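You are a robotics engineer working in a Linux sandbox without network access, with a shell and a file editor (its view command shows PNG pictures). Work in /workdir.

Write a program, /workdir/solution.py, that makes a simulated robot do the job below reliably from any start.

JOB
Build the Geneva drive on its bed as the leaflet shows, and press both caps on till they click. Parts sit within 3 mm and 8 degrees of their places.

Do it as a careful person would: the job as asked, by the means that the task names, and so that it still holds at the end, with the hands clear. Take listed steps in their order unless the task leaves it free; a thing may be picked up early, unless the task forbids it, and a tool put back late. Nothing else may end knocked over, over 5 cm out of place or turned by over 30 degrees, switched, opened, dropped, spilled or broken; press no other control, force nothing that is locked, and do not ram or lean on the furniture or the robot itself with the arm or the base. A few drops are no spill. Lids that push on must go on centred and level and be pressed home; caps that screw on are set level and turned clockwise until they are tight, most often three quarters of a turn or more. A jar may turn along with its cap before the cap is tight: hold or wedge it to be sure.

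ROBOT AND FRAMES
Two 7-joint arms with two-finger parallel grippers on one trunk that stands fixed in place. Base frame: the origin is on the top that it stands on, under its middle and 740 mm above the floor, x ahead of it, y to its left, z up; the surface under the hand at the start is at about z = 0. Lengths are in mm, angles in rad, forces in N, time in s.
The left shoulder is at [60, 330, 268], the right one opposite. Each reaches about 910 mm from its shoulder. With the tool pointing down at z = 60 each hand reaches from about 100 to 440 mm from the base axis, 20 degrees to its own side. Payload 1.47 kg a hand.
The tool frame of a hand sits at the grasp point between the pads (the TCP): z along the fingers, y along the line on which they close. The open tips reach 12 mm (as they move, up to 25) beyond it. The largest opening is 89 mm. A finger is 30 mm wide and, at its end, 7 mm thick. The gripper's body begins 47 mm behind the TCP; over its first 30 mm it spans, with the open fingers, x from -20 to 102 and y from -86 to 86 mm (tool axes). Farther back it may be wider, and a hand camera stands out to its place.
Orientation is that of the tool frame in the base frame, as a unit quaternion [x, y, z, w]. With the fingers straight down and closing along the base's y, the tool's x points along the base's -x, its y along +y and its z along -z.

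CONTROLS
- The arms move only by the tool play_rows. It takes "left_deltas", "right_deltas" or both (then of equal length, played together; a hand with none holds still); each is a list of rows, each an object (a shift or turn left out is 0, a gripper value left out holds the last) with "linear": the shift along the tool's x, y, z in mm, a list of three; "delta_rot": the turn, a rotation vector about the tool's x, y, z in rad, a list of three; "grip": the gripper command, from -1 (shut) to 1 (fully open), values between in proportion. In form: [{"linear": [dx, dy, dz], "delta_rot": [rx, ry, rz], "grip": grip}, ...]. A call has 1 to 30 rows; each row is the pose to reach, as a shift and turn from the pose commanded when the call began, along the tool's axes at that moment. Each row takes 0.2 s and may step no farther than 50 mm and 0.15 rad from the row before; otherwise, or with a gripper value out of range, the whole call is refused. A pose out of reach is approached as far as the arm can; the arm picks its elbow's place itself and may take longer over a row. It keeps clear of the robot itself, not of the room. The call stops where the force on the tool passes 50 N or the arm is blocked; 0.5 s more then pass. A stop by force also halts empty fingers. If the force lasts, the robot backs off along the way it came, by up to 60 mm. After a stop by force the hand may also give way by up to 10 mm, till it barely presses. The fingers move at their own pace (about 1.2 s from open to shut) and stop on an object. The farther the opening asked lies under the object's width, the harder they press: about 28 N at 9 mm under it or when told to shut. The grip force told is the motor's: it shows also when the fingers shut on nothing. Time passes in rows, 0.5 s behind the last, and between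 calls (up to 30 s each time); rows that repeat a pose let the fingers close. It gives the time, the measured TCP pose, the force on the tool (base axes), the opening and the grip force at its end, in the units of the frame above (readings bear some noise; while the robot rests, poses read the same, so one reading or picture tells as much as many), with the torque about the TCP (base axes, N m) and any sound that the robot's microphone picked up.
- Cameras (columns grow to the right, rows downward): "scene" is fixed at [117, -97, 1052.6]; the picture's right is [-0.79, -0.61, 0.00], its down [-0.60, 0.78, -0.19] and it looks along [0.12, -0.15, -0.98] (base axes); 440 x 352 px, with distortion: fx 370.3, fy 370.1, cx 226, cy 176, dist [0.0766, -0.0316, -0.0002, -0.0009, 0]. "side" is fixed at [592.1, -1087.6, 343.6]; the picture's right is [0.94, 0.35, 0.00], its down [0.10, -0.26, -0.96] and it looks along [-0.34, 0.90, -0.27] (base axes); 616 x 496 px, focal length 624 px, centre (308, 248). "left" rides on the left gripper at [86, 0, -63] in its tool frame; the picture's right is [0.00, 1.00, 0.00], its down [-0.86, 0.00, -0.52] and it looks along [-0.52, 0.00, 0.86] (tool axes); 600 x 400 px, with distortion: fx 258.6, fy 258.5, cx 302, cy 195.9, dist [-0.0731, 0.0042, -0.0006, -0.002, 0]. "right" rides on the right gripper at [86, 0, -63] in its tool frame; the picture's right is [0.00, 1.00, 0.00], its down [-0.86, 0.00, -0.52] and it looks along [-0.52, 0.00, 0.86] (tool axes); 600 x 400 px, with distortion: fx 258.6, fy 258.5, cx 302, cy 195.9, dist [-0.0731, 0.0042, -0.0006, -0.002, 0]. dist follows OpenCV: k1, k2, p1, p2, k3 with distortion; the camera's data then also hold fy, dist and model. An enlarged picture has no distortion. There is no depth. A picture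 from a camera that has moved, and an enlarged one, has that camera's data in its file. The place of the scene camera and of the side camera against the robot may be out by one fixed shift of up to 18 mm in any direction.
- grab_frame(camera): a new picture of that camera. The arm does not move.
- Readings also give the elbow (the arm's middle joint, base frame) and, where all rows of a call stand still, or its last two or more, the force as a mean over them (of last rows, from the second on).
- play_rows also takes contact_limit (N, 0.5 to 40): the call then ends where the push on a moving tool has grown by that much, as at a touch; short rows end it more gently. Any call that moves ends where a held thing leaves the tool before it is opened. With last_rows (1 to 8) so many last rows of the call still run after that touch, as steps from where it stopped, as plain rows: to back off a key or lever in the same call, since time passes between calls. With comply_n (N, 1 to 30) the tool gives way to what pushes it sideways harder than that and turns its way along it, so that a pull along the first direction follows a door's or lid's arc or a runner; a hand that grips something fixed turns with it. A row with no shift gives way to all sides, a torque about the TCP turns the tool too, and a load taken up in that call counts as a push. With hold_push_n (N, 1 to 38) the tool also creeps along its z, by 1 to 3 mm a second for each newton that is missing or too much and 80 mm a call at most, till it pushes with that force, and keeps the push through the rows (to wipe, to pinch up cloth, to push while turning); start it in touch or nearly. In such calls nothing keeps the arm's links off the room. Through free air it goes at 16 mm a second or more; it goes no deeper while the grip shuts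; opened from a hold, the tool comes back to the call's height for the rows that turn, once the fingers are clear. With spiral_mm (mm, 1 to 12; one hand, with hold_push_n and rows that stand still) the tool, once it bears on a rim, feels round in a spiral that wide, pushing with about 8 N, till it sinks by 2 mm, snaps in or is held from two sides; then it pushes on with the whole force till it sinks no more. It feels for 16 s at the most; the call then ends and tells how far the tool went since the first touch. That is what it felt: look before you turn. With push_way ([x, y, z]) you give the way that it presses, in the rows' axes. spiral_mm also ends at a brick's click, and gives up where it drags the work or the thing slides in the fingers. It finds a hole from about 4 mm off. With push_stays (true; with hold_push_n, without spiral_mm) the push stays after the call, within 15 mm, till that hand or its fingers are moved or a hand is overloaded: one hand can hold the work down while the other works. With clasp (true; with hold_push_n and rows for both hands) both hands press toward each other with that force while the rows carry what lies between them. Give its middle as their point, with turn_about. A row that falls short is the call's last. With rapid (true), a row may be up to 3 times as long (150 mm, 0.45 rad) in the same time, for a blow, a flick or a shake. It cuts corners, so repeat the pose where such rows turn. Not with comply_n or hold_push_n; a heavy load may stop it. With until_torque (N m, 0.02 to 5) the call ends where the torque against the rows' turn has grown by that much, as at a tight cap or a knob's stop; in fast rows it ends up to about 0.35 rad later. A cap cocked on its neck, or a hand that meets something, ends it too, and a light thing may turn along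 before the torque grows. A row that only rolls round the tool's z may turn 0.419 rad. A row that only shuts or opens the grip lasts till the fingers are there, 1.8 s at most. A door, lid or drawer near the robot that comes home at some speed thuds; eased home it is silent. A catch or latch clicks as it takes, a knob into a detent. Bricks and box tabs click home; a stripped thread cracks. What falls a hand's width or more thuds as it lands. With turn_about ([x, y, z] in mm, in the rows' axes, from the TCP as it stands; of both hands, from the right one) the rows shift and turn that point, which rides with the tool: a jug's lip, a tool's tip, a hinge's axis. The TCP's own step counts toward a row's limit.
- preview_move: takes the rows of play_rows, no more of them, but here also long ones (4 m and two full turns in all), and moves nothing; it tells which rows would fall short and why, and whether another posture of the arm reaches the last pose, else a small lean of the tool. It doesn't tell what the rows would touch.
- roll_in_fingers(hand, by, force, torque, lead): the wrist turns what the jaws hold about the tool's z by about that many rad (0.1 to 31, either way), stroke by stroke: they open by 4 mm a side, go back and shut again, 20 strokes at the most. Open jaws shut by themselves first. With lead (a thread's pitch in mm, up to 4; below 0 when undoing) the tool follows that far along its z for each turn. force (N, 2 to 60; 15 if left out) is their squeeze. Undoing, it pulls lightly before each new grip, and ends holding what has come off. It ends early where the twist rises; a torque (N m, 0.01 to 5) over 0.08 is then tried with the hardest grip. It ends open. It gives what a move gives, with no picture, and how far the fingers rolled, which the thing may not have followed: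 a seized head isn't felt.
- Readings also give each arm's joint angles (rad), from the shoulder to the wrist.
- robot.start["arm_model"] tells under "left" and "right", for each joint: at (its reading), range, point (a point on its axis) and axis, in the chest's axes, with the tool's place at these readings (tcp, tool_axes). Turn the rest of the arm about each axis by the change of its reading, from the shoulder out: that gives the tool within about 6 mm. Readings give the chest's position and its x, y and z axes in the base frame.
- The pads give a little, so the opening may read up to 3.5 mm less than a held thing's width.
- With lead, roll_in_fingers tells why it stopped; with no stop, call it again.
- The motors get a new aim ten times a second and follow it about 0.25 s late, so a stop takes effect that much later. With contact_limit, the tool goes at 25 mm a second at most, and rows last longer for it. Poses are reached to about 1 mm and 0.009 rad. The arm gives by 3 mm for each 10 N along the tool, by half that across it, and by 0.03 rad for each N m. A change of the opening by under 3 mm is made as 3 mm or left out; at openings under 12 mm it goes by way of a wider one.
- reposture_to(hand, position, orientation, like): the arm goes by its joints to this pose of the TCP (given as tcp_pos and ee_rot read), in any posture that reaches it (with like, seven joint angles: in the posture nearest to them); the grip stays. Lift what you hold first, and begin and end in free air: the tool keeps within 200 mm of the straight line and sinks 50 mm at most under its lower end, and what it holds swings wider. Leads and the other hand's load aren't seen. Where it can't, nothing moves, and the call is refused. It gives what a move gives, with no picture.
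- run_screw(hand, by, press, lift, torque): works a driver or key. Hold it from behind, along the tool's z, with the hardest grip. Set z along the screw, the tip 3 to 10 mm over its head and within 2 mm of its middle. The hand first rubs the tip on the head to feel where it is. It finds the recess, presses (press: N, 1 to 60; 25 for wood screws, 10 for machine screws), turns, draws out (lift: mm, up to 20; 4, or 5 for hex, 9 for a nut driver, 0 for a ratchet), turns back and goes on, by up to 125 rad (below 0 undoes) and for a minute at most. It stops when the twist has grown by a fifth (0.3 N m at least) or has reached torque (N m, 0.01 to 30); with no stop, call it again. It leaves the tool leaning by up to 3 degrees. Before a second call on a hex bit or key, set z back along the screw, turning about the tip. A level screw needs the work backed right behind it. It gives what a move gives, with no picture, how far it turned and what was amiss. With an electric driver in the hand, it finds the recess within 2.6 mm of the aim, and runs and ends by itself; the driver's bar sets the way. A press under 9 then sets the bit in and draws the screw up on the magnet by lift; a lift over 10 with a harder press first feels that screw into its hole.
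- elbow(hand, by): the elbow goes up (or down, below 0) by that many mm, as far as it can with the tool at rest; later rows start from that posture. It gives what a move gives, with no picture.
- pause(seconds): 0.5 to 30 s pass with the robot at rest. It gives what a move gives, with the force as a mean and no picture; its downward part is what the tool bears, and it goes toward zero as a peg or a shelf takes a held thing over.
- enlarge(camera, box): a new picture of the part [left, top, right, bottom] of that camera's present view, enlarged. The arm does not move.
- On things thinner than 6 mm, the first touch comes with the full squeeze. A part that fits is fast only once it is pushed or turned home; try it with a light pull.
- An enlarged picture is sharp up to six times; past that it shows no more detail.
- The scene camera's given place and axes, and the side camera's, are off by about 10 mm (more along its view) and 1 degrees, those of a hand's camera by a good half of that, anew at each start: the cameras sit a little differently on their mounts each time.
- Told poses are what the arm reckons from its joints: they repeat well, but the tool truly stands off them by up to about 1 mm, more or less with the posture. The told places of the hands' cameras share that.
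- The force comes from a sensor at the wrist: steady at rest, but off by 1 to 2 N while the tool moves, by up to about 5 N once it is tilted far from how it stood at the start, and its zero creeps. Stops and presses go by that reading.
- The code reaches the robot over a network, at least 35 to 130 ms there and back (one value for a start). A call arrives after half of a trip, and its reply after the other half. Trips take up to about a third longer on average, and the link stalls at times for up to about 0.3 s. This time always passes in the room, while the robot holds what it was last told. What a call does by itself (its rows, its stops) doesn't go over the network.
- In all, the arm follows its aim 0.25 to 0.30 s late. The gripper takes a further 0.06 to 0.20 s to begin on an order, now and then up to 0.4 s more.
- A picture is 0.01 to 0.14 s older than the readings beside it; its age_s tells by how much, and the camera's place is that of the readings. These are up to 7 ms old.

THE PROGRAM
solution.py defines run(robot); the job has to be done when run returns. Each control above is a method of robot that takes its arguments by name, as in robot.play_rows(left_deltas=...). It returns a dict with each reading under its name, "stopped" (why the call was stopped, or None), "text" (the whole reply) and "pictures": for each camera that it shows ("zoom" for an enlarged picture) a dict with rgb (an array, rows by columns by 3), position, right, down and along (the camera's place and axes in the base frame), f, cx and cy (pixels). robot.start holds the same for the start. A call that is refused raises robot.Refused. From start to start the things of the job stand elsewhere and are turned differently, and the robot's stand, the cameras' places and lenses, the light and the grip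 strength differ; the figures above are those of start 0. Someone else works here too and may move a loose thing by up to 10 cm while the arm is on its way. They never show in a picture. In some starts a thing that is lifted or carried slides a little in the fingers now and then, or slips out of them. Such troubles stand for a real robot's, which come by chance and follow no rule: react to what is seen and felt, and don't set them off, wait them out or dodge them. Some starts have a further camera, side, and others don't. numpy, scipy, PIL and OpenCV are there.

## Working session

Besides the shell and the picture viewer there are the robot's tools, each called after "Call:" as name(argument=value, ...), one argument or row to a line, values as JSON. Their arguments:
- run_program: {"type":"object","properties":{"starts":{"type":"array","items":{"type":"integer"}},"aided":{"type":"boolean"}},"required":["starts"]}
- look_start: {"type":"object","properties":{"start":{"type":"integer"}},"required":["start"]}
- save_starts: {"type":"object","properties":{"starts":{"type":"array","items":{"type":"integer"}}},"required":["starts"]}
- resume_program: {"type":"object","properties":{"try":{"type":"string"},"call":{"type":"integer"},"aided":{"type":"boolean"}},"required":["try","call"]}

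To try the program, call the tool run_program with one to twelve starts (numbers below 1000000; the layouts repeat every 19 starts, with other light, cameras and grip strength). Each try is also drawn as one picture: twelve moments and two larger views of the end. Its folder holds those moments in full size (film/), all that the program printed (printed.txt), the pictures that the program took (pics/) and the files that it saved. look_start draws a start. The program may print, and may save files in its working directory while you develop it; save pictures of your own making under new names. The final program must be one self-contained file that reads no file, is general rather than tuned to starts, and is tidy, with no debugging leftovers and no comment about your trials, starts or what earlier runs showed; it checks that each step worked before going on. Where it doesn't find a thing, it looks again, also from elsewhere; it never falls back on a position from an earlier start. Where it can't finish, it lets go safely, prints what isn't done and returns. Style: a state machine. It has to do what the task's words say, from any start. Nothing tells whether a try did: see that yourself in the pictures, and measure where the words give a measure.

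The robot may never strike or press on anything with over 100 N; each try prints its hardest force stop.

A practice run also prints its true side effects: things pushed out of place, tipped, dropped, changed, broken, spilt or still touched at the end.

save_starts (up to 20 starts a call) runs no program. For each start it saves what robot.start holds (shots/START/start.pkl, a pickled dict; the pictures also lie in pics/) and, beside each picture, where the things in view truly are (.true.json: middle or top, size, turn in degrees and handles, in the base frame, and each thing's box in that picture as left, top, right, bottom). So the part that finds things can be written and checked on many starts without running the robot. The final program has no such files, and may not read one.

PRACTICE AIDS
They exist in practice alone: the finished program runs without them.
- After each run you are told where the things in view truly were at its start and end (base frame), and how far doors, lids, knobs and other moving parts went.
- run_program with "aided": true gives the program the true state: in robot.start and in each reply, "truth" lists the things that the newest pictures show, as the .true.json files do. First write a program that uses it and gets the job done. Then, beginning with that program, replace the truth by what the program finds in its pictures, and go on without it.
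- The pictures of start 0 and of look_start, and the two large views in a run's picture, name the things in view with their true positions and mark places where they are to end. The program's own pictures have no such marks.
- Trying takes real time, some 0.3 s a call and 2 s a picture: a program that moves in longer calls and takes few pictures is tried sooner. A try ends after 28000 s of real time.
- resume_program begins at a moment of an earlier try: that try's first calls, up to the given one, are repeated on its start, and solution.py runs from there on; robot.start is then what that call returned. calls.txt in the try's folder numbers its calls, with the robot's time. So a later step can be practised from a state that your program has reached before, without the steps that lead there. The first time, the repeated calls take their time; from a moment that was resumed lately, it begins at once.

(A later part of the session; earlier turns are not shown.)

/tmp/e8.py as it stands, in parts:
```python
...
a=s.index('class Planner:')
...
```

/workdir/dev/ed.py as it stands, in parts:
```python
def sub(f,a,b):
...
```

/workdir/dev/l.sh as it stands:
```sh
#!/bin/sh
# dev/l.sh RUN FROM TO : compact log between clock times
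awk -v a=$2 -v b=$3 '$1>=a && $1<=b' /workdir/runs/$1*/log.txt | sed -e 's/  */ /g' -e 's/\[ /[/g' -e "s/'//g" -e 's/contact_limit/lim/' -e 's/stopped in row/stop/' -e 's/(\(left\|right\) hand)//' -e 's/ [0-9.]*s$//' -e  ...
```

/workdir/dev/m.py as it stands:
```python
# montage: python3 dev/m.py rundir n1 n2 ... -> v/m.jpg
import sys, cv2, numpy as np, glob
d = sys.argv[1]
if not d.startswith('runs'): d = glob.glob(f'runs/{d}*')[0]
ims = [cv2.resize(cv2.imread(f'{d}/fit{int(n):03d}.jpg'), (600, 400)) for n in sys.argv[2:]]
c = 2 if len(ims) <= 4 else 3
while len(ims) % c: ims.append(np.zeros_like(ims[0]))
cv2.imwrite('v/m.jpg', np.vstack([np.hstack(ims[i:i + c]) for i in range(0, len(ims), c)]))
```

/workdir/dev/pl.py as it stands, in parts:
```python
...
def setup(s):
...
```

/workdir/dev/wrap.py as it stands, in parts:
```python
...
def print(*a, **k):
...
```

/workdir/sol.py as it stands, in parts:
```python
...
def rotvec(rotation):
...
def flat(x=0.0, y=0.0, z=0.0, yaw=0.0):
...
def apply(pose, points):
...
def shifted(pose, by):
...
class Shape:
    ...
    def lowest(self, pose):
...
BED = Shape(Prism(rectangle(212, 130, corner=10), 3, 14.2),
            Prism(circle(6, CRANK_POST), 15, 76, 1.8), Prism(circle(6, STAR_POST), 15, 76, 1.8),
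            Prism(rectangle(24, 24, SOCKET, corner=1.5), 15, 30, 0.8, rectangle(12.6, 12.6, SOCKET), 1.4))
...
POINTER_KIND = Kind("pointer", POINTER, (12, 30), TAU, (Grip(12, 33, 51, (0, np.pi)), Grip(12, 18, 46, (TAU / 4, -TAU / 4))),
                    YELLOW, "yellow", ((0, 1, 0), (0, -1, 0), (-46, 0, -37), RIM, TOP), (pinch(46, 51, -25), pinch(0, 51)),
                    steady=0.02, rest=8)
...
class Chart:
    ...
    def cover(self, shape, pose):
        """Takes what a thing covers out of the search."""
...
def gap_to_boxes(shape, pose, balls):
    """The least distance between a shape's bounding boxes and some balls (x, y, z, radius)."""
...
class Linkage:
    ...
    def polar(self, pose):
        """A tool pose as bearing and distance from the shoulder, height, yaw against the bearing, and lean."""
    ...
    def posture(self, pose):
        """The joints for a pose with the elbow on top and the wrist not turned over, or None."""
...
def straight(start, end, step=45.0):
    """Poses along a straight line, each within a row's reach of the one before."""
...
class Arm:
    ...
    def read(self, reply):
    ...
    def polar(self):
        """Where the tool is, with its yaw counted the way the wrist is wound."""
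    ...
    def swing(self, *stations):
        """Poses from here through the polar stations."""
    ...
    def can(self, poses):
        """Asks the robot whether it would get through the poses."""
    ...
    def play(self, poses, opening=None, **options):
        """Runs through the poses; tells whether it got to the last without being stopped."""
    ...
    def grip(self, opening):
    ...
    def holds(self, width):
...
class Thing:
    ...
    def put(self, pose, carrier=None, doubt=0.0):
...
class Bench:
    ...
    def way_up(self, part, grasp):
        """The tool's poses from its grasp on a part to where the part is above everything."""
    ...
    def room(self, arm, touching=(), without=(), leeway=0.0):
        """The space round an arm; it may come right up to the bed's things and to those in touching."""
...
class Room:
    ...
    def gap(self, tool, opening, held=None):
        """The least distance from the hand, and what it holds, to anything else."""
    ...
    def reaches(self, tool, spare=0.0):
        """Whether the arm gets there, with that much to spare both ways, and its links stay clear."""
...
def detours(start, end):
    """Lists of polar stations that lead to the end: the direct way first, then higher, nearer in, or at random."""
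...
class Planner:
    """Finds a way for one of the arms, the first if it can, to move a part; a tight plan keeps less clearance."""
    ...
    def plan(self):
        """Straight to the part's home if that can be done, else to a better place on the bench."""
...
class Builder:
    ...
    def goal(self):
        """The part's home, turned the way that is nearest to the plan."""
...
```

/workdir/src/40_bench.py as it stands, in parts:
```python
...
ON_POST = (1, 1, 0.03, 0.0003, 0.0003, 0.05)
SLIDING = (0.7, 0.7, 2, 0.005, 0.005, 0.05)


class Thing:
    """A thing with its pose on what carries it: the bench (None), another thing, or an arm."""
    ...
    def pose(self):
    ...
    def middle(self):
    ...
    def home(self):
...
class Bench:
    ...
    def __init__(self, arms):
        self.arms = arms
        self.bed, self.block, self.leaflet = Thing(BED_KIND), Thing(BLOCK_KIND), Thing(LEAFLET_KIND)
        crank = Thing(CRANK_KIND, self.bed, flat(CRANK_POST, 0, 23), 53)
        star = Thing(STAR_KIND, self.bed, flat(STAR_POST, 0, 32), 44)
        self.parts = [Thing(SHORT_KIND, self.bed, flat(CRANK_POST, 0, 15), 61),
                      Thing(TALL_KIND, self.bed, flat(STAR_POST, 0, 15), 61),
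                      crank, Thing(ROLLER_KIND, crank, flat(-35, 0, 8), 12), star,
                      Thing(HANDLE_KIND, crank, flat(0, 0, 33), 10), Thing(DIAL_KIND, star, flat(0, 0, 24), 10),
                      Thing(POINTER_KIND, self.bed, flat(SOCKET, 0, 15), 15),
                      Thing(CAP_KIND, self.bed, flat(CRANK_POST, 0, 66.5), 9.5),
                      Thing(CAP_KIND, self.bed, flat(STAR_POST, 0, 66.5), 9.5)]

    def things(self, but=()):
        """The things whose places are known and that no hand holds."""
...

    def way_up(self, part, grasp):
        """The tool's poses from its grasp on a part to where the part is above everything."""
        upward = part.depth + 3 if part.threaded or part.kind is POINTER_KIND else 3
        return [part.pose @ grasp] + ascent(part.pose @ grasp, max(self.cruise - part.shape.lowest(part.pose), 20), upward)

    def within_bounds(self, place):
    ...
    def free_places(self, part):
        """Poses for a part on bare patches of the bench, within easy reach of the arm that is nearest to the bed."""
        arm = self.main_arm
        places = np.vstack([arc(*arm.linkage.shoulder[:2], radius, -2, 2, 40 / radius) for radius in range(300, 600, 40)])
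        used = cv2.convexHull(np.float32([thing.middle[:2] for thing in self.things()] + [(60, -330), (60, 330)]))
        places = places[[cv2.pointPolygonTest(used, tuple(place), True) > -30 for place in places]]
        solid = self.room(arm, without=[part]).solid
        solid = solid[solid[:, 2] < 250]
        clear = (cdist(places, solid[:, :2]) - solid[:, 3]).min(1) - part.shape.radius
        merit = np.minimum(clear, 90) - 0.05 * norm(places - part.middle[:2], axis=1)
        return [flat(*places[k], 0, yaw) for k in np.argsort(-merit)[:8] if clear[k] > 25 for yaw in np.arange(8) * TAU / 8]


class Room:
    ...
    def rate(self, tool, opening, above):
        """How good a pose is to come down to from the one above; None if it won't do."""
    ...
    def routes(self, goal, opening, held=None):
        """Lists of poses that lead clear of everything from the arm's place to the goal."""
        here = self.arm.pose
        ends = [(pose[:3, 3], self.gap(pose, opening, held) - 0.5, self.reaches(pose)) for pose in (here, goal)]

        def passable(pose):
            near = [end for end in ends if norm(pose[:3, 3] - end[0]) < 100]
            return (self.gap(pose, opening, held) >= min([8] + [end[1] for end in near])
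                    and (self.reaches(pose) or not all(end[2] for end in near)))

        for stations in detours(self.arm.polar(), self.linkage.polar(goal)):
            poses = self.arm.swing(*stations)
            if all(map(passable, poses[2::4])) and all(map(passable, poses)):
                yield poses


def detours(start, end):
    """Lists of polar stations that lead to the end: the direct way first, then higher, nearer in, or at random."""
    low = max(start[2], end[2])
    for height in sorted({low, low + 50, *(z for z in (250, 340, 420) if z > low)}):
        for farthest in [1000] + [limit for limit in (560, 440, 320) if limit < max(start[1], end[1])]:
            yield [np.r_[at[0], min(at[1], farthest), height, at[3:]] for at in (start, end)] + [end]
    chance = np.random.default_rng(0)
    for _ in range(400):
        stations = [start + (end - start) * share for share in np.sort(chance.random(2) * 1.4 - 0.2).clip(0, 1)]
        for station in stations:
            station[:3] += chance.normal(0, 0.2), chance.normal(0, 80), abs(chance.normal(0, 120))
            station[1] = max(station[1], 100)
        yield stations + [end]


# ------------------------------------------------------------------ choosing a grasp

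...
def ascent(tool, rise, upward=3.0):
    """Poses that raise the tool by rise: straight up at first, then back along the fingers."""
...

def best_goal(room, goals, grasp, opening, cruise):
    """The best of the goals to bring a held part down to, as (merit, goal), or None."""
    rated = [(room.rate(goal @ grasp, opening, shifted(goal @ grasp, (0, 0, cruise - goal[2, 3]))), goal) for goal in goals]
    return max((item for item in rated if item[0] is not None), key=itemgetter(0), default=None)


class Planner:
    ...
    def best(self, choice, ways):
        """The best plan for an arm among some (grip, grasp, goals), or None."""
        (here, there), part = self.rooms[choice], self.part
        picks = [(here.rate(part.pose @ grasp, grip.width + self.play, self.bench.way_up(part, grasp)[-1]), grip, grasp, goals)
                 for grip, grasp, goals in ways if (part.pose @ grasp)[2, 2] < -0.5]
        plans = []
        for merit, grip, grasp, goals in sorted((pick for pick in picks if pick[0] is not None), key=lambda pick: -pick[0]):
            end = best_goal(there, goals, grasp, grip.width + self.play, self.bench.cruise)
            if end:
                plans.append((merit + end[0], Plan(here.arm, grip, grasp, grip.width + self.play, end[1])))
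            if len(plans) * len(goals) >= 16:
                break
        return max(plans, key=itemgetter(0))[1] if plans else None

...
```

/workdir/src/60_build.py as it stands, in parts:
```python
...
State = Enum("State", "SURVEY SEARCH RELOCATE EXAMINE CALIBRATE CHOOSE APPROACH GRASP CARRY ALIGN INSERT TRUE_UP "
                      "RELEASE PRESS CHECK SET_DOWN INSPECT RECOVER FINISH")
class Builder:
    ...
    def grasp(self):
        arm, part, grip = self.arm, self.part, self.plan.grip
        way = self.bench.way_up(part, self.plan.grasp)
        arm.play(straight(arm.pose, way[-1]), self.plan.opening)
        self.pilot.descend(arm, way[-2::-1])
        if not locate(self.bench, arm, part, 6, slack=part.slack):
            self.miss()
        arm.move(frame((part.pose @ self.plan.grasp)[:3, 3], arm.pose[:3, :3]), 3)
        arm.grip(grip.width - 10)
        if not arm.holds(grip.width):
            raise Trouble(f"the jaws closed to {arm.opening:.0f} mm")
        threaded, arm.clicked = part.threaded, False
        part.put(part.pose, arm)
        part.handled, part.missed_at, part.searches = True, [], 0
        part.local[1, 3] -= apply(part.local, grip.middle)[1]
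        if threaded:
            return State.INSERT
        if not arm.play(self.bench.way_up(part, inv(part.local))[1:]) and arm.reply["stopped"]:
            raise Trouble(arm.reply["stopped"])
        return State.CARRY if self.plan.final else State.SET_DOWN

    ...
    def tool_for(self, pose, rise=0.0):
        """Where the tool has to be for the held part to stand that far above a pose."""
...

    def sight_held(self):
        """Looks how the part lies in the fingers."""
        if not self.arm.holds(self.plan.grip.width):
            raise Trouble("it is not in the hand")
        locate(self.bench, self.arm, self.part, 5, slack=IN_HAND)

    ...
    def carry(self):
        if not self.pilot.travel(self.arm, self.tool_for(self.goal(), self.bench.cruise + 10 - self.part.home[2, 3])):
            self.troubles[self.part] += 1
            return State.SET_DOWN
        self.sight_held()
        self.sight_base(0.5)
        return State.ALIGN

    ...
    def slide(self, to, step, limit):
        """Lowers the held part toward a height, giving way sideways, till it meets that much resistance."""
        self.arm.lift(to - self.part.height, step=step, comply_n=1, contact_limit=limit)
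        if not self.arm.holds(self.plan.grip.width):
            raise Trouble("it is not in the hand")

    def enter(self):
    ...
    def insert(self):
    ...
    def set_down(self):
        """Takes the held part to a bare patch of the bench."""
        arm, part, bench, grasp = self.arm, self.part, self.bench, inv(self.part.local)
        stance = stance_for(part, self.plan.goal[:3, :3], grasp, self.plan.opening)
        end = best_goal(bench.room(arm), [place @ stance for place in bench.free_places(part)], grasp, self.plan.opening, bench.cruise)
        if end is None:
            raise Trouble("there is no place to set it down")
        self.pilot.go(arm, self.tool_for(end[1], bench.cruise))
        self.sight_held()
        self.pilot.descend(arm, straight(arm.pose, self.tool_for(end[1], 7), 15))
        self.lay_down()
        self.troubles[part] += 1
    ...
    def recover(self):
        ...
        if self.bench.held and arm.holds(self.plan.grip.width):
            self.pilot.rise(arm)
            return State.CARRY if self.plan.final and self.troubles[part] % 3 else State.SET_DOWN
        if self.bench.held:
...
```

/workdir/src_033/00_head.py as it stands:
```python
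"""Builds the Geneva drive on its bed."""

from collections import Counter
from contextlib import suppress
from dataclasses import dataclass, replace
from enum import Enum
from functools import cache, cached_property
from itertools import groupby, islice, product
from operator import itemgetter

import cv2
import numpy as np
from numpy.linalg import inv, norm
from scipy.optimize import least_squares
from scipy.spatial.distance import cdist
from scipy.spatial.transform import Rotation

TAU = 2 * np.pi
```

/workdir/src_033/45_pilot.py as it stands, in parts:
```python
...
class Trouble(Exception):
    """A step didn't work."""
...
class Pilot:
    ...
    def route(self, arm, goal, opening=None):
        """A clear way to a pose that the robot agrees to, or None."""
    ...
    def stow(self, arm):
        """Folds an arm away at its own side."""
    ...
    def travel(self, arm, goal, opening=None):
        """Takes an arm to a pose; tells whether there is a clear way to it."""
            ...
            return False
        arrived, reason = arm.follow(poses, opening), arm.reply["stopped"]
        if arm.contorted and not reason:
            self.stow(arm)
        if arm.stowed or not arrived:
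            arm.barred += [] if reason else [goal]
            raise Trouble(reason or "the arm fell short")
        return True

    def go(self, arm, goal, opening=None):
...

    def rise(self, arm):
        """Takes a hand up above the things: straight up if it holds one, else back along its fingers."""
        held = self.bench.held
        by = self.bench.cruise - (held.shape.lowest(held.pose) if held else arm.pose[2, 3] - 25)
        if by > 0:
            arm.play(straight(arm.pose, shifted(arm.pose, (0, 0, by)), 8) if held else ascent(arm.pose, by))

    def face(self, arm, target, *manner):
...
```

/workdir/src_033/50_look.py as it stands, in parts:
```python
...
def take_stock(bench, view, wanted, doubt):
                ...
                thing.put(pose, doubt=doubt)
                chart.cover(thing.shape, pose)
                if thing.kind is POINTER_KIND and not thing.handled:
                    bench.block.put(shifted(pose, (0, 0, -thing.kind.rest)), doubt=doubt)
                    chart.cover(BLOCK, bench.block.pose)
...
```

```bash
cd /workdir; f() { sed 's/{\(right\|left\) hand out.*//' | grep -v "elbo\|repo" | sed -e 's/ q \[[^]]*\]//' -e 's/play//' -e 's/ F \[[^]]*\]//'; }; dev/l.sh 033_start128 218 245 170 | f; echo;  dev/l.sh 033_start121 452 462 170 | f;  dev/l.sh 033_start121 500 582 170 | f | grep -v "fit\|stock\|LEADS"; python3 dev/m.py 033_start128 40 41 42
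```

```text
 220.9 #160  r 10 [-30.8 -120.5 -304.6] p [285.1 -233.7 420.2] o 88.3 
 223.4 #161  r 9 [-231.9 -191.9 15.9] p [-2. -142.6 419.9] o 88.3 
 227.3 #163  r 9 [49.1 -50.7 281. ] p [-53.2 -180.8 137.8] o 88.3 
 228.5 #165 fit38 crank wheel 0.63 moved [4.8 0.7 -0. ] [-0. 0. -3.7] err [-1.2 0.7 -0.5] -0.3 tilt 0
 228.5 #165 GRASP crank wheel 
 232.0 #166  r 1 [-0.6 7.2 0.5] p [-46.8 -179.9 137.3] o 35.1 
 236.6 #168  r 7 [0.8 0.7 94.1] {lim: 5} p [-41. -212.8 49.6] o 35.1 
 236.6 #169 fit39 crank wheel 0.78 moved [0.9 -0.3 0. ] [-0. 0.1 -0. ] err [-0.3 0.4 -0.5] -0.3 tilt 0
 237.7 #170  r 1 [-0.2 0.6 0.4] p [-40.6 -213.2 49.7] o 35.1 
 239.3 #171  r 2 [0. 0. 0.] p [-40.5 -213.3 49.7] o 23.9 
 241.4 #172  r 7 [-1.1 -0. -94.1] p [-45.7 -180.2 138.1] o 23.9 
 241.4 #172 CARRY crank wheel 
 244.2 #174  r 11 [-58.8 99. -279.8] p [32.5 -125. 419.9] o 14.4 stop 11 : the held thing left the tool {heard: thud} 
 244.2 #174 !! Trouble stop 11 : the held thing left the tool; the commanded pose is now the measured one
 244.2 #174 RECOVER crank wheel 

 456.4 #342  r 8 [1.5 -0.4 106.1] {lim: 5} p [597.2 -89.1 27.2] o 30.4 
 456.4 #343 fit100 cap 0.88 moved [-0.4 -0.1 0. ] [0. -0. 2.4] err [-0.4 -1.2 -0.5] 0.0 tilt 0
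 457.4 #344  r 1 [-0.6 -0.2 -0.5] p [597.2 -89.2 28.4] o 30.4 
 459.1 #345  r 2 [-0. 0. 0.] p [597.1 -89.2 28.3] o 20.0 
 461.5 #346  r 8 [-0. -0. -108.1] p [596.4 -89. 136.5] o 10.4 stop 8 : the held thing left the tool {heard: thud} 
 461.5 #346 !! Trouble stop 8 : the held thing left the tool; the commanded pose is now the measured one
 461.5 #346 RECOVER cap 
 500.1 #371  r 1 [-0.5 -0.3 0.4] p [589.1 -101. 135.7] o 30.8 
 505.3 #373  r 8 [-0. -0.4 108.1] {lim: 5} p [575.1 -101.9 28.7] o 30.8 
 506.4 #375  r 1 [-1.1 -0.2 0.4] p [573.9 -101.9 28.9] o 30.8 
 507.8 #376  r 2 [-0. 0. 0.] p [574.3 -102.2 29. ] o 20.0 
 510.1 #377  r 8 [-0.4 0. -108.9] p [587.9 -100.4 137.4] o 20.0 
 510.1 #377 SET_DOWN cap 
 512.7 #379  r 7 [-87.3 130.8 11.7] p [512.9 -240.8 136.3] o 20.0 
 514.5 #380  r 6 [-94. 37.9 -60.3] p [428.6 -322.4 138. ] o 20.0 
 519.5 #383  r 7 [-90.6 8.7 46.5] {lim: 5} p [427.7 -321.8 35.2] o 20.0 
 521.7 #384  r 7 [-9.1 1.1 4.7] {lim: 2.5} p [428.6 -321.9 27.8] o 20.0 stop 7 : LIMIT; the commanded pose now lies o
 523.2 #385  r 2 [0. 0. 0.] p [428.6 -321.9 27.8] o 30.8 
 524.6 #386  r 4 [0. 0. -35.] p [406.8 -343.6 43.7] o 30.8 
 526.2 #387  r 5 [79. -9.6 -40.7] p [406. -343.8 133. ] o 30.8 
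 526.2 #387 RELOCATE cap 
 528.5 #389  r 7 [104.4 19.2 7.9] p [466.1 -328.2 219.2] o 88.8 
 532.4 #391  r 6 [53.5 1.5 32.2] p [524. -306.8 219.7] o 88.8 
 533.6 #396 CHOOSE cap 
 533.6 #396 EXAMINE cap 
 537.1 #398  r 5 [-56.4 1. 78.2] p [467.2 -311.6 141.2] o 88.8 
 540.7 #402  r 7 [-16.5 -17.6 -0. ] p [449.4 -295.1 141.4] o 88.8 
 542.7 #403  r 7 [-0.6 -23.4 -0.1] p [431.3 -279.9 141.5] o 88.8 
 545.4 #406  r 9 [-22.2 0.6 0. ] p [433.9 -301.9 141.3] o 88.8 
 548.0 #407  r 9 [-13.1 21.3 -0.2] p [434.4 -327.2 141.8] o 88.8 
 550.2 #408  r 8 [10.9 15.7 0.2] p [434.2 -346.4 141. ] o 88.8 
 550.2 #409 POSE111 cap 0.77 at [434.8 -311.7 9.9] tilt 90 true [([822.0, -248.0, 8.0], 0), ([435.0, -312.0, 10.0], 90)]
 550.2 #409 CHOOSE cap 
 550.2 #409 PLAN stage pick tilt 6 end tilt 63 part 27
 550.2 #409 APPROACH cap right pick [382.3 42.5 -0. ] place [409.3 43.7]
 563.4 #411  r 10 [-15.4 -7.9 -0.1] p [441.7 -330.5 140.7] o 88.8 
 566.0 #412  r 10 [0.8 -17.1 3.3] p [449.1 -314.8 139. ] o 88.8 
 566.0 #413 GRASP cap 
 567.6 #414  r 1 [-0.4 0.2 0.9] p [448.2 -315.5 137.8] o 30.8 
 572.7 #416  r 8 [0.5 0.6 108.3] {lim: 5} p [442.3 -307.6 30.1] o 30.8 
 573.8 #418  r 1 [-2.1 0.1 0.1] p [441.2 -309.1 30.5] o 30.8 
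 575.5 #419  r 2 [0. 0. -0.] p [441.2 -309. 30.4] o 19.6 
 577.8 #420  r 8 [0. -0.3 -108.5] p [448. -316.7 138.2] o 19.6 
 577.8 #420 SET_DOWN cap 
 581.4 #422  r 11 [-16.5 -10.4 3.7] p [428.3 -321.2 135.6] o 10.0 stop 11 : the held thing left the tool {heard: thud
 581.4 #422 !! Trouble stop 11 : the held thing left the tool; the commanded pose is now the measured one
 581.4 #422 RECOVER cap 
```

View /workdir/runs/033_start121/film.png

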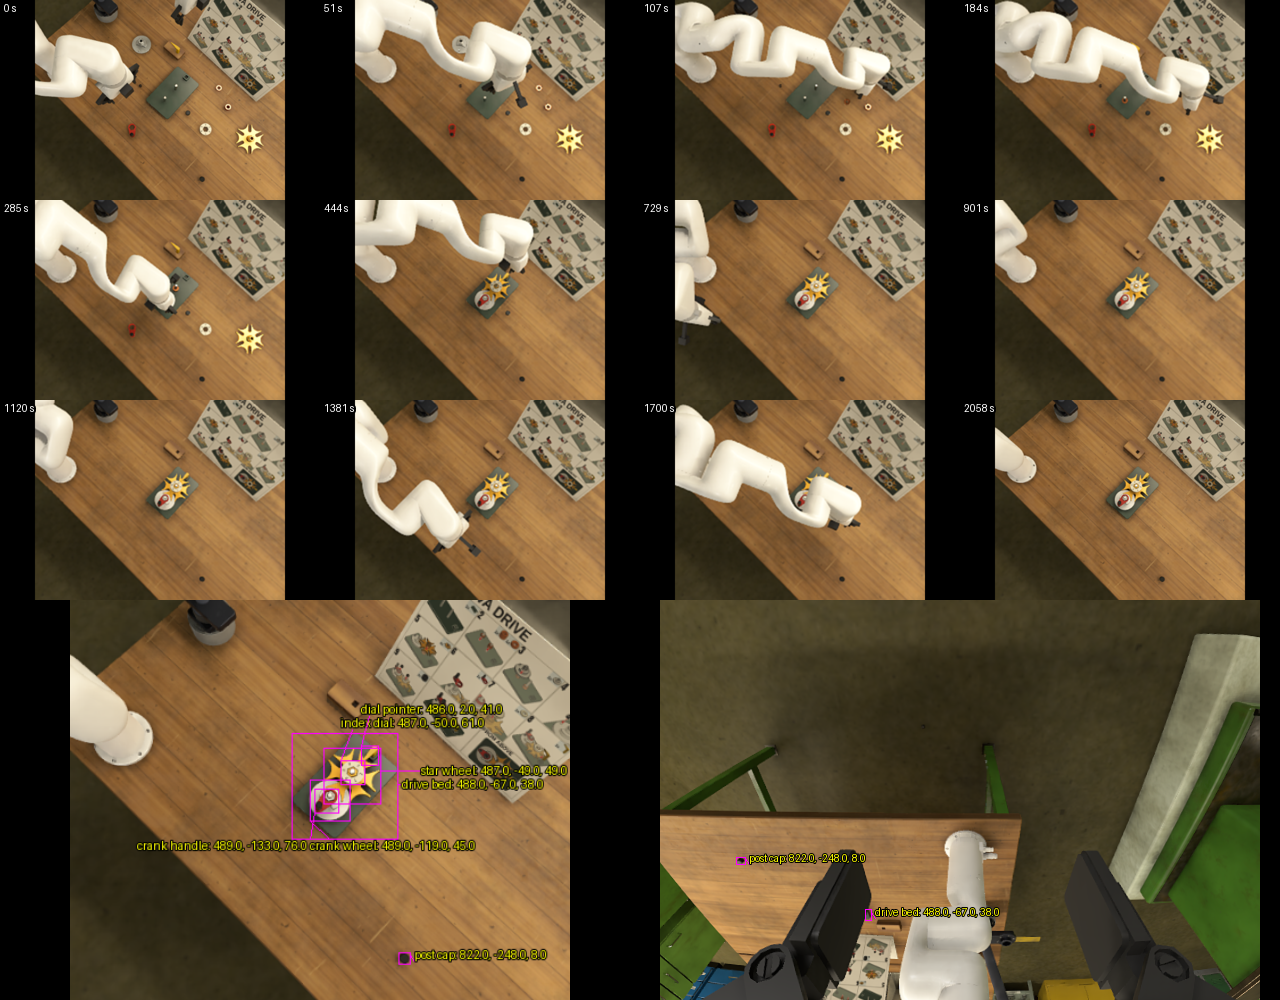

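```bash
cd /workdir; dev/l.sh 033_start128 214 243 190 | grep "PREV\|APPR"; grep -A12 "APPROACH crank" runs/033_start109/log.txt | grep "PREV\|APPR" | cut -c1-180; grep -A6 "CARRY crank" runs/033_start109/log.txt | cut -c1-110; cat dev/pp.py; grep -B40 "left the tool" runs/0{21,22,29,33}_*/log.txt | grep -E " (GRASP|CARRY|ALIGN|INSERT|SET_DOWN) |left the tool" | grep -v '!!' | grep -B1 "left the tool" | grep -oE " (GRASP|CARRY|ALIGN|INSERT|SET_DOWN) [a-z]+" | sort | uniq -c
```

```text
 217.2 #158 APPROACH crank wheel right pick [157.4 -29.9 -21.2] place [309. 106.3]
 218.0 #156 APPROACH crank wheel right pick [155.9 -29.4 -21.2] place [308.4 106.2]
 242.0 #170 CARRY crank wheel 
 245.2 #172    play r 11 [ -59.4   99.9 -280.6]  p [  45.5 -118.8  420.6] F [-0.9  0.  -1.6] T [ -2. -12.   4.
 248.8 #173    play r 11 [-193.9  276.1   76.4]  p [ 344.4 -292.1  420.6] F [-1.   0.2 -1.7] T [ -5. -14.   5.
 250.1 #174    elbo r 0  {'by': 200} p [ 344.  -291.6  420.7] F [-1.  -0.2 -1.8] T [  0. -14.   6.] o 23.9   {
 252.5 #175    repo r 0   p [ 344.6 -291.5  421.2] F [-0.7 -0.1 -1.9] T [ -2. -10.   3.] o 23.9    
 255.1 #176    play r 10 [-16.4   6.7 300.6]  p [ 356.2 -415.5  145.9] F [-0.6  0.  -1.9] T [-3. -8.  3.] o 23
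 256.4 #177    repo r 0   p [ 356.6 -415.5  146.3] F [-0.9 -0.1 -1.9] T [ -2. -14.   5.] o 23.9    
from ld import *
dg=lambda c:np.degrees(np.arccos(np.clip(c,-1,1)))
for a in sys.argv[1:]:
    r,s,n=a.split(':'); f=f'runs/{r}_start{s}/plan{int(n):04d}.pkl'; d=pickle.load(open(f,'rb')); B,arms=restore(f,d); p=B.parts[d['part']]; t0=time.time()
    o_=[B.main_arm,B.other(B.main_arm)]; pl=Planner(B,p,o_).plan() or Planner(B,p,o_,True).plan()
    print(a,p.kind.name,'NONE' if pl is None else f"{pl.arm.side[0]}{'F' if pl.final else ''} w{pl.grip.width} o{pl.opening} {dg(-(p.pose@pl.grasp)[2,2]):.0f}>{dg(-(pl.goal@pl.grasp)[2,2]):.0f} p{dg(pl.goal[2,2]):.0f} z{p.shape.lowest(pl.goal):.1f}",f'{time.time()-t0:.0f}s')
      3  CARRY cap
      1  CARRY crank
      2  CARRY short
      1  CARRY tall
      2  GRASP cap
      1  GRASP crank
      1  GRASP dial
      1  GRASP handle
      3  GRASP pointer
      3  GRASP short
      1  GRASP star
      5  GRASP tall
      1  SET_DOWN cap
```

```bash
cd /workdir; cat > dev/rt.py <<'E'
from pl import *
B,arms=setup(14)
for p in B.parts[:2]: p.put(p.home,p.base); p.fitted=True
p=B.parts[2]; pl=Planner(B,p,arms).plan(); a=pl.arm
h1=B.way_up(p,pl.grasp)[-1]; h2=shifted(pl.goal@pl.grasp,(0,0,B.cruise+10-pl.goal[2,3]))
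a.pose=h1; a.joints=a.linkage.posture(h1); p.put(h1@inv(pl.grasp),a); room=B.room(a)
print(a.polar(),a.linkage.polar(h2))
for k,st in enumerate(islice(detours(a.polar(),a.linkage.polar(h2)),4)):
    print(st[0][:3],' '.join(f"{room.gap(q,24,p):.0f}{'' if room.reaches(q) else 'P' if a.linkage.posture(q) is None else 'L'}" for q in a.swing(*st)))
E
python3 dev/rt.py
```

```text
[  2.14 177.69 137.34  -0.68  -0.    -0.37   0.  ] [ -0.28 308.57 147.34   1.59   0.    -0.37   0.  ]
[  2.14 177.69 147.34] 23 3 2 10 20 30 30 30 30 30 30 30 30 30 22 22 22 22 22
[  2.14 177.69 197.34] 21 20 3 10 15 30 30 30 30 30 30 30 30 30 30 30 30 30 30 30 22
[  2.14 177.69 250.  ] 22 22 20 10 17 24 30 30 30 30 30 30 30 30 30 30 30 30 30 30 30 30 22
[  2.14 177.69 340.  ] 23 20 20 23 25 23 27 30 30 30 30 30 30 30 30 30 30 30 30 30 30 30 30 30 30 30 22
```

```bash
cd /workdir; cat > /tmp/e.py <<'E'
import sys,re; sys.path.insert(0,'/workdir/dev')
from ed import sub
F='src/40_bench.py'
s=open(F).read(); a=s.index('def detours('); b=s.index('# ------------------------------------------------------------------ choosing')
s=s[:a]+'''def detours(start, end):
    """Lists of polar stations that lead to the end: the direct way first, then higher, nearer in, or at random."""
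    low, chance = max(start[2], end[2]), np.random.default_rng(0)
    ways = [[np.r_[at[0], min(at[1], farthest), height, at[3:]] for at in (start, end)]
            for height in [low, low + 50, low + 100] + [z for z in (250, 340, 420) if z > low + 120]
            for farthest in [1000] + [limit for limit in (560, 440, 320) if limit < max(start[1], end[1])]]
    yield from ([first, last, end] for first, last in ways)
    for first, last in ways * 25:
        between = first + (last - first) * np.sort(chance.uniform(-0.2, 1.2, (2, 7)), axis=0).clip(0, 1)
        between[:, :2] = np.maximum(chance.normal(between[:, :2], (0.15, 50)), (-np.inf, 100))
        yield [first, *between, last, end]


'''+s[b:]; open(F,'w').write(s)
sub(F,'''"""Lists of poses that lead clear of everything from the arm's place to the goal."""''','''"""Lists of poses that lead clear of everything from the arm's place to the goal; with a load, the lowest first."""''')
sub(F,'''        for stations in detours(self.arm.polar(), self.linkage.polar(goal)):
''','''        ways = detours(self.arm.polar(), self.linkage.polar(goal))
        for stations in sorted(ways, key=lambda way: way[0][2]) if held else ways:
''')
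sub(F,'''    def way_up(self, part, grasp):
        """The tool's poses from its grasp on a part to where the part is above everything."""
        upward = part.depth + 3 if part.threaded or part.kind is POINTER_KIND else 3
        return [part.pose @ grasp] + ascent(part.pose @ grasp, max(self.cruise - part.shape.lowest(part.pose), 20), upward)
''','''    def way_up(self, part, grasp, low=False):
        """The tool's poses from its grasp on a part to where the part is above everything or, if low, just free."""
        upward = part.depth + 3 if part.threaded or part.kind is POINTER_KIND else 3
        rise = max((0 if low else self.cruise) - part.shape.lowest(part.pose), LOW, upward + 14)
        return [part.pose @ grasp] + ascent(part.pose @ grasp, rise, upward)
''')
sub(F,'''SLIDING = (0.7, 0.7, 2, 0.005, 0.005, 0.05)
''','''SLIDING = (0.7, 0.7, 2, 0.005, 0.005, 0.05)

LOW = 23.0      # how high a part is carried where the bench is bare
''')
sub(F,'''        self.arms = arms
        self.bed,''','''        self.arms = arms
        self.ground = [arm.linkage.shoulder[:2] for arm in arms]    # places that are known to be on the bench
        self.bed,''')
sub('src/50_look.py','''                chart.cover(thing.shape, pose)
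''','''                chart.cover(thing.shape, pose)
                bench.ground.append(middle[:2])
''')
sub(F,'''        used = cv2.convexHull(np.float32([thing.middle[:2] for thing in self.things()] + [(60, -330), (60, 330)]))
        places = places[[cv2.pointPolygonTest(used, tuple(place), True) > -30 for place in places]]
''','''        ground = cv2.convexHull(np.float32(self.ground))
        inside = np.array([cv2.pointPolygonTest(ground, tuple(place), True) for place in places])
''')
sub(F,'''        merit = np.minimum(clear, 90) - 0.05 * norm(places - part.middle[:2], axis=1)
        return [flat(*places[k], 0, yaw) for k in np.argsort(-merit)[:8] if clear[k] > 25 for yaw in np.arange(8) * TAU / 8]
''','''        merit, away = np.minimum(clear, 90) + 0.5 * np.minimum(inside, 100), norm(places - part.middle[:2], axis=1)
        usable = np.flatnonzero((clear > 25) & (inside > -30))
        best = {k for weight in (0.3, 0.03) for k in usable[np.argsort((weight * away - merit)[usable])[:5]]}
        return [flat(*places[k], 0, yaw) for k in best for yaw in np.arange(8) * TAU / 8]
''')
sub(F,'''"""Poses for a part on bare patches of the bench, within easy reach of the arm that is nearest to the bed."""''','''"""Poses for a part on bare patches well inside the bench, in easy reach of the arm that is nearest to the bed."""''')
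sub(F,'''def best_goal(room, goals, grasp, opening, cruise):
    """The best of the goals to bring a held part down to, as (merit, goal), or None."""
    rated = [(room.rate(goal @ grasp, opening, shifted(goal @ grasp, (0, 0, cruise - goal[2, 3]))), goal) for goal in goals]
    return max((item for item in rated if item[0] is not None), key=itemgetter(0), default=None)
''','''def best_goal(room, start, goals, grasp, opening, cruise):
    """The best of the goals to take a part to from its start, as (merit, goal), or None."""
    rated = [(room.rate(goal @ grasp, opening, shifted(goal @ grasp, (0, 0, cruise - goal[2, 3]))), goal) for goal in goals]
    return max(((merit - 0.02 * norm((goal - start)[:3, 3]) - 0.5 * norm(rotvec(goal @ inv(start))), goal)
                for merit, goal in rated if merit is not None), key=itemgetter(0), default=None)
''')
sub(F,'best_goal(there, goals,','best_goal(there, part.pose, goals,')
F='src/45_pilot.py'
sub(F,'''        arrived, reason = arm.follow(poses, opening), arm.reply["stopped"]
        if arm.contorted and not reason:
            self.stow(arm)
        if arm.stowed or not arrived:
            arm.barred += [] if reason else [goal]
            raise Trouble(reason or "the arm fell short")
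        return True
''','''        self.follow(arm, poses, opening)
        return True

    def follow(self, arm, poses, opening=None):
        arrived, reason = arm.follow(poses, opening), arm.reply["stopped"]
        if reason:
            raise Trouble(reason)
        if arm.contorted and not self.bench.held:
            self.stow(arm)
        if arm.stowed or not arrived:
            arm.barred.append(poses[-1])
            raise Trouble("the arm fell short")

    def skim(self, arm, goal):
        """Carries the held part toward a goal at its present height, as far as the bench is bare."""
        bench, part, room = self.bench, self.bench.held, self.bench.room(arm)
        end, rise = arm.linkage.polar(goal), bench.cruise - part.shape.lowest(part.pose)
        end[2] = arm.pose[2, 3]

        def clear(tool):
            ball = np.r_[apply(tool @ part.local, part.shape.middle)[:2], 10, part.shape.radius + 40]
            return gap_to_boxes(BED, bench.bed.pose, ball[None]) > 0 and all(
                room.gap(pose, arm.opening, part) > 12 and room.reaches(pose, 12) for pose in [tool, *ascent(tool, rise)[::-3]])

        poses = list(takewhile(clear, arm.swing(end)))
        if poses and arm.can(poses):
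            self.follow(arm, poses)
''')
sub(F,'''        """Takes a hand up above the things: straight up if it holds one, else back along its fingers."""
        held = self.bench.held
        by = self.bench.cruise - (held.shape.lowest(held.pose) if held else arm.pose[2, 3] - 25)
        if by > 0:
            arm.play(straight(arm.pose, shifted(arm.pose, (0, 0, by)), 8) if held else ascent(arm.pose, by))
''','''        """Takes a hand, and what it holds, up above the things."""
        held = self.bench.held
        by = self.bench.cruise - (held.shape.lowest(held.pose) if held else arm.pose[2, 3] - 25)
        if by > 0:
            arm.play(ascent(arm.pose, by, by if plumb else 3))
''')
sub(F,'def rise(self, arm):','def rise(self, arm, plumb=False):')
sub('src/00_head.py','islice, product','islice, product, takewhile')
F='src/60_build.py'
sub(F,'''way_up(part, inv(part.local))[1:])''','''way_up(part, inv(part.local), low=True)[1:])''')
sub(F,'''        if not self.pilot.travel(self.arm, self.tool_for(self.goal(), self.bench.cruise + 10 - self.part.home[2, 3])):
''','''        above = self.tool_for(self.goal(), self.bench.cruise + 10 - self.part.home[2, 3])
        self.pilot.skim(self.arm, above)
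        self.pilot.rise(self.arm)
        self.feel_held()
        if not self.pilot.travel(self.arm, above):
''')
sub(F,'''    def sight_held(self):
        """Looks how the part lies in the fingers."""
        if not self.arm.holds(self.plan.grip.width):
            raise Trouble("it is not in the hand")
''','''    def feel_held(self):
        if not self.arm.holds(self.plan.grip.width):
            raise Trouble("it is not in the hand")

    def sight_held(self):
        """Looks how the part lies in the fingers."""
        self.feel_held()
''')
sub(F,'''contact_limit=limit)
        if not self.arm.holds(self.plan.grip.width):
            raise Trouble("it is not in the hand")
''','''contact_limit=limit)
        self.feel_held()
''')
sub(F,'''        end = best_goal(bench.room(arm), [place @ stance for place in bench.free_places(part)], grasp, self.plan.opening, bench.cruise)
''','''        goals = [place @ stance for place in bench.free_places(part)]
        end = best_goal(bench.room(arm), part.pose, goals, grasp, self.plan.opening, bench.cruise)
''')
sub(F,'''        self.pilot.go(arm, self.tool_for(end[1], bench.cruise))
''','''        above = self.tool_for(end[1], LOW)
        if not self.pilot.route(arm, above):
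            self.pilot.rise(arm)
        self.pilot.go(arm, above)
''')
sub(F,'''            self.pilot.rise(arm)
            return State.CARRY''','''            self.pilot.rise(arm, plumb=True)
            return State.CARRY''')
sub('dev/pl.py',"f'^{max","f'^{max") if False else None
E
python3 /tmp/e.py; ./dbuild.sh;  (python3 dev/pl.py 0 1 2 3 4 5 6 7 8 9 > /tmp/a.txt 2>&1 &  python3 dev/pl.py 10 11 12 13 14 15 16 17 18 > /tmp/b.txt 2>&1; wait); cat /tmp/a.txt /tmp/b.txt | grep 'NONE\|STAGE\|!\|\^\|rror'| cut -c1-200; ls runs/0{29,33}*/plan*.pkl; python3 dev/pp.py 033:121:367 033:121:409 033:114:412 029:101:411 029:103:139 029:101:77
```

```text
5 short:r-29/11 crank:r0/11!1 cap:r-11/11 9s
8 short:l0/11!1 tall :l11/11 crank:l0/11 rolle:l0/11 star :r21/11 handl:l0/11 dial:l0/11 point:l0/11 cap:l0/11 cap:l0/11 9s
11 short:l0/11 tall :l11/11 crank:l0/11 rolle:l0/11 star :l52/11^340 handl:l0/11 dial:l0/11 point:l0/11 cap:l0/11 8s
17 star :r41/11 handl:r0/11k!1 10s
runs/029_start101/plan0077.pkl
runs/029_start101/plan0411.pkl
runs/029_start101/plan0441.pkl
runs/029_start101/plan0480.pkl
runs/029_start103/plan0139.pkl
runs/033_start114/plan0412.pkl
runs/033_start121/plan0367.pkl
runs/033_start121/plan0409.pkl
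033:121:367 cap r w20 o31.0 7>63 p110 z0.0 0s
033:121:409 cap r w20 o31.0 6>63 p27 z0.0 0s
033:114:412 cap r w20 o31.0 8>63 p19 z0.0 0s
029:101:411 cap l w20 o31.0 20>63 p45 z0.0 0s
029:103:139 short collar l w26 o37.0 11>63 p19 z1.2 0s
029:101:77 short collar rF w26 o31.0 0>0 p0 z15.0 2s
```

```bash
cd /workdir; wc -l src/*.py
```

```text
run 023 (aided, forced drops; starts 19,21,23,25,29,33,35,37): 0/8; collars symmetric not handled, forearm hit table at tilt 1.1
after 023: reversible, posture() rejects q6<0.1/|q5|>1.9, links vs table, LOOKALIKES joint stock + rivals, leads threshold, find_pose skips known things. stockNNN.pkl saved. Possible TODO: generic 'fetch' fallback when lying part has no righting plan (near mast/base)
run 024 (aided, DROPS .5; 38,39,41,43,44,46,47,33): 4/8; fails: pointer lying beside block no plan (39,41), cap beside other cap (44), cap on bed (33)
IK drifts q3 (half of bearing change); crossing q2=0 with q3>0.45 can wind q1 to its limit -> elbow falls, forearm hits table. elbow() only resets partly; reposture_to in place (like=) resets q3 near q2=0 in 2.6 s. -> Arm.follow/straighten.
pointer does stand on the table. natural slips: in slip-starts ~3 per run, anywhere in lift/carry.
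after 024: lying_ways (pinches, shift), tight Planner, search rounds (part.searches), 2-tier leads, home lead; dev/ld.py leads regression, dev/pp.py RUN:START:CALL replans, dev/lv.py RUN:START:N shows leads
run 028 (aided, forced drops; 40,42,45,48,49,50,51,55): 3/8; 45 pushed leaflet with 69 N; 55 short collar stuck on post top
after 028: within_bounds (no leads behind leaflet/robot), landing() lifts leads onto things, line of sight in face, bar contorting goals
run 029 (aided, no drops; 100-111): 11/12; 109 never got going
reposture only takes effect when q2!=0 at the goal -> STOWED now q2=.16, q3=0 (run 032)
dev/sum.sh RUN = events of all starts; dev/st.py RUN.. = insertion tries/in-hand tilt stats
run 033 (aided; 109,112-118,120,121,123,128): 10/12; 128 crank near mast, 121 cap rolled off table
    20 src/00_head.py
   206 src/10_shapes.py
    45 src/15_parts.py
    70 src/17_kinds.py
    62 src/20_vision.py
    84 src/22_fit.py
    39 src/24_camera.py
   116 src/26_find.py
   117 src/30_arm.py
   118 src/32_move.py
   365 src/40_bench.py
   103 src/45_pilot.py
   206 src/50_look.py
   432 src/60_build.py
  1983 total
```

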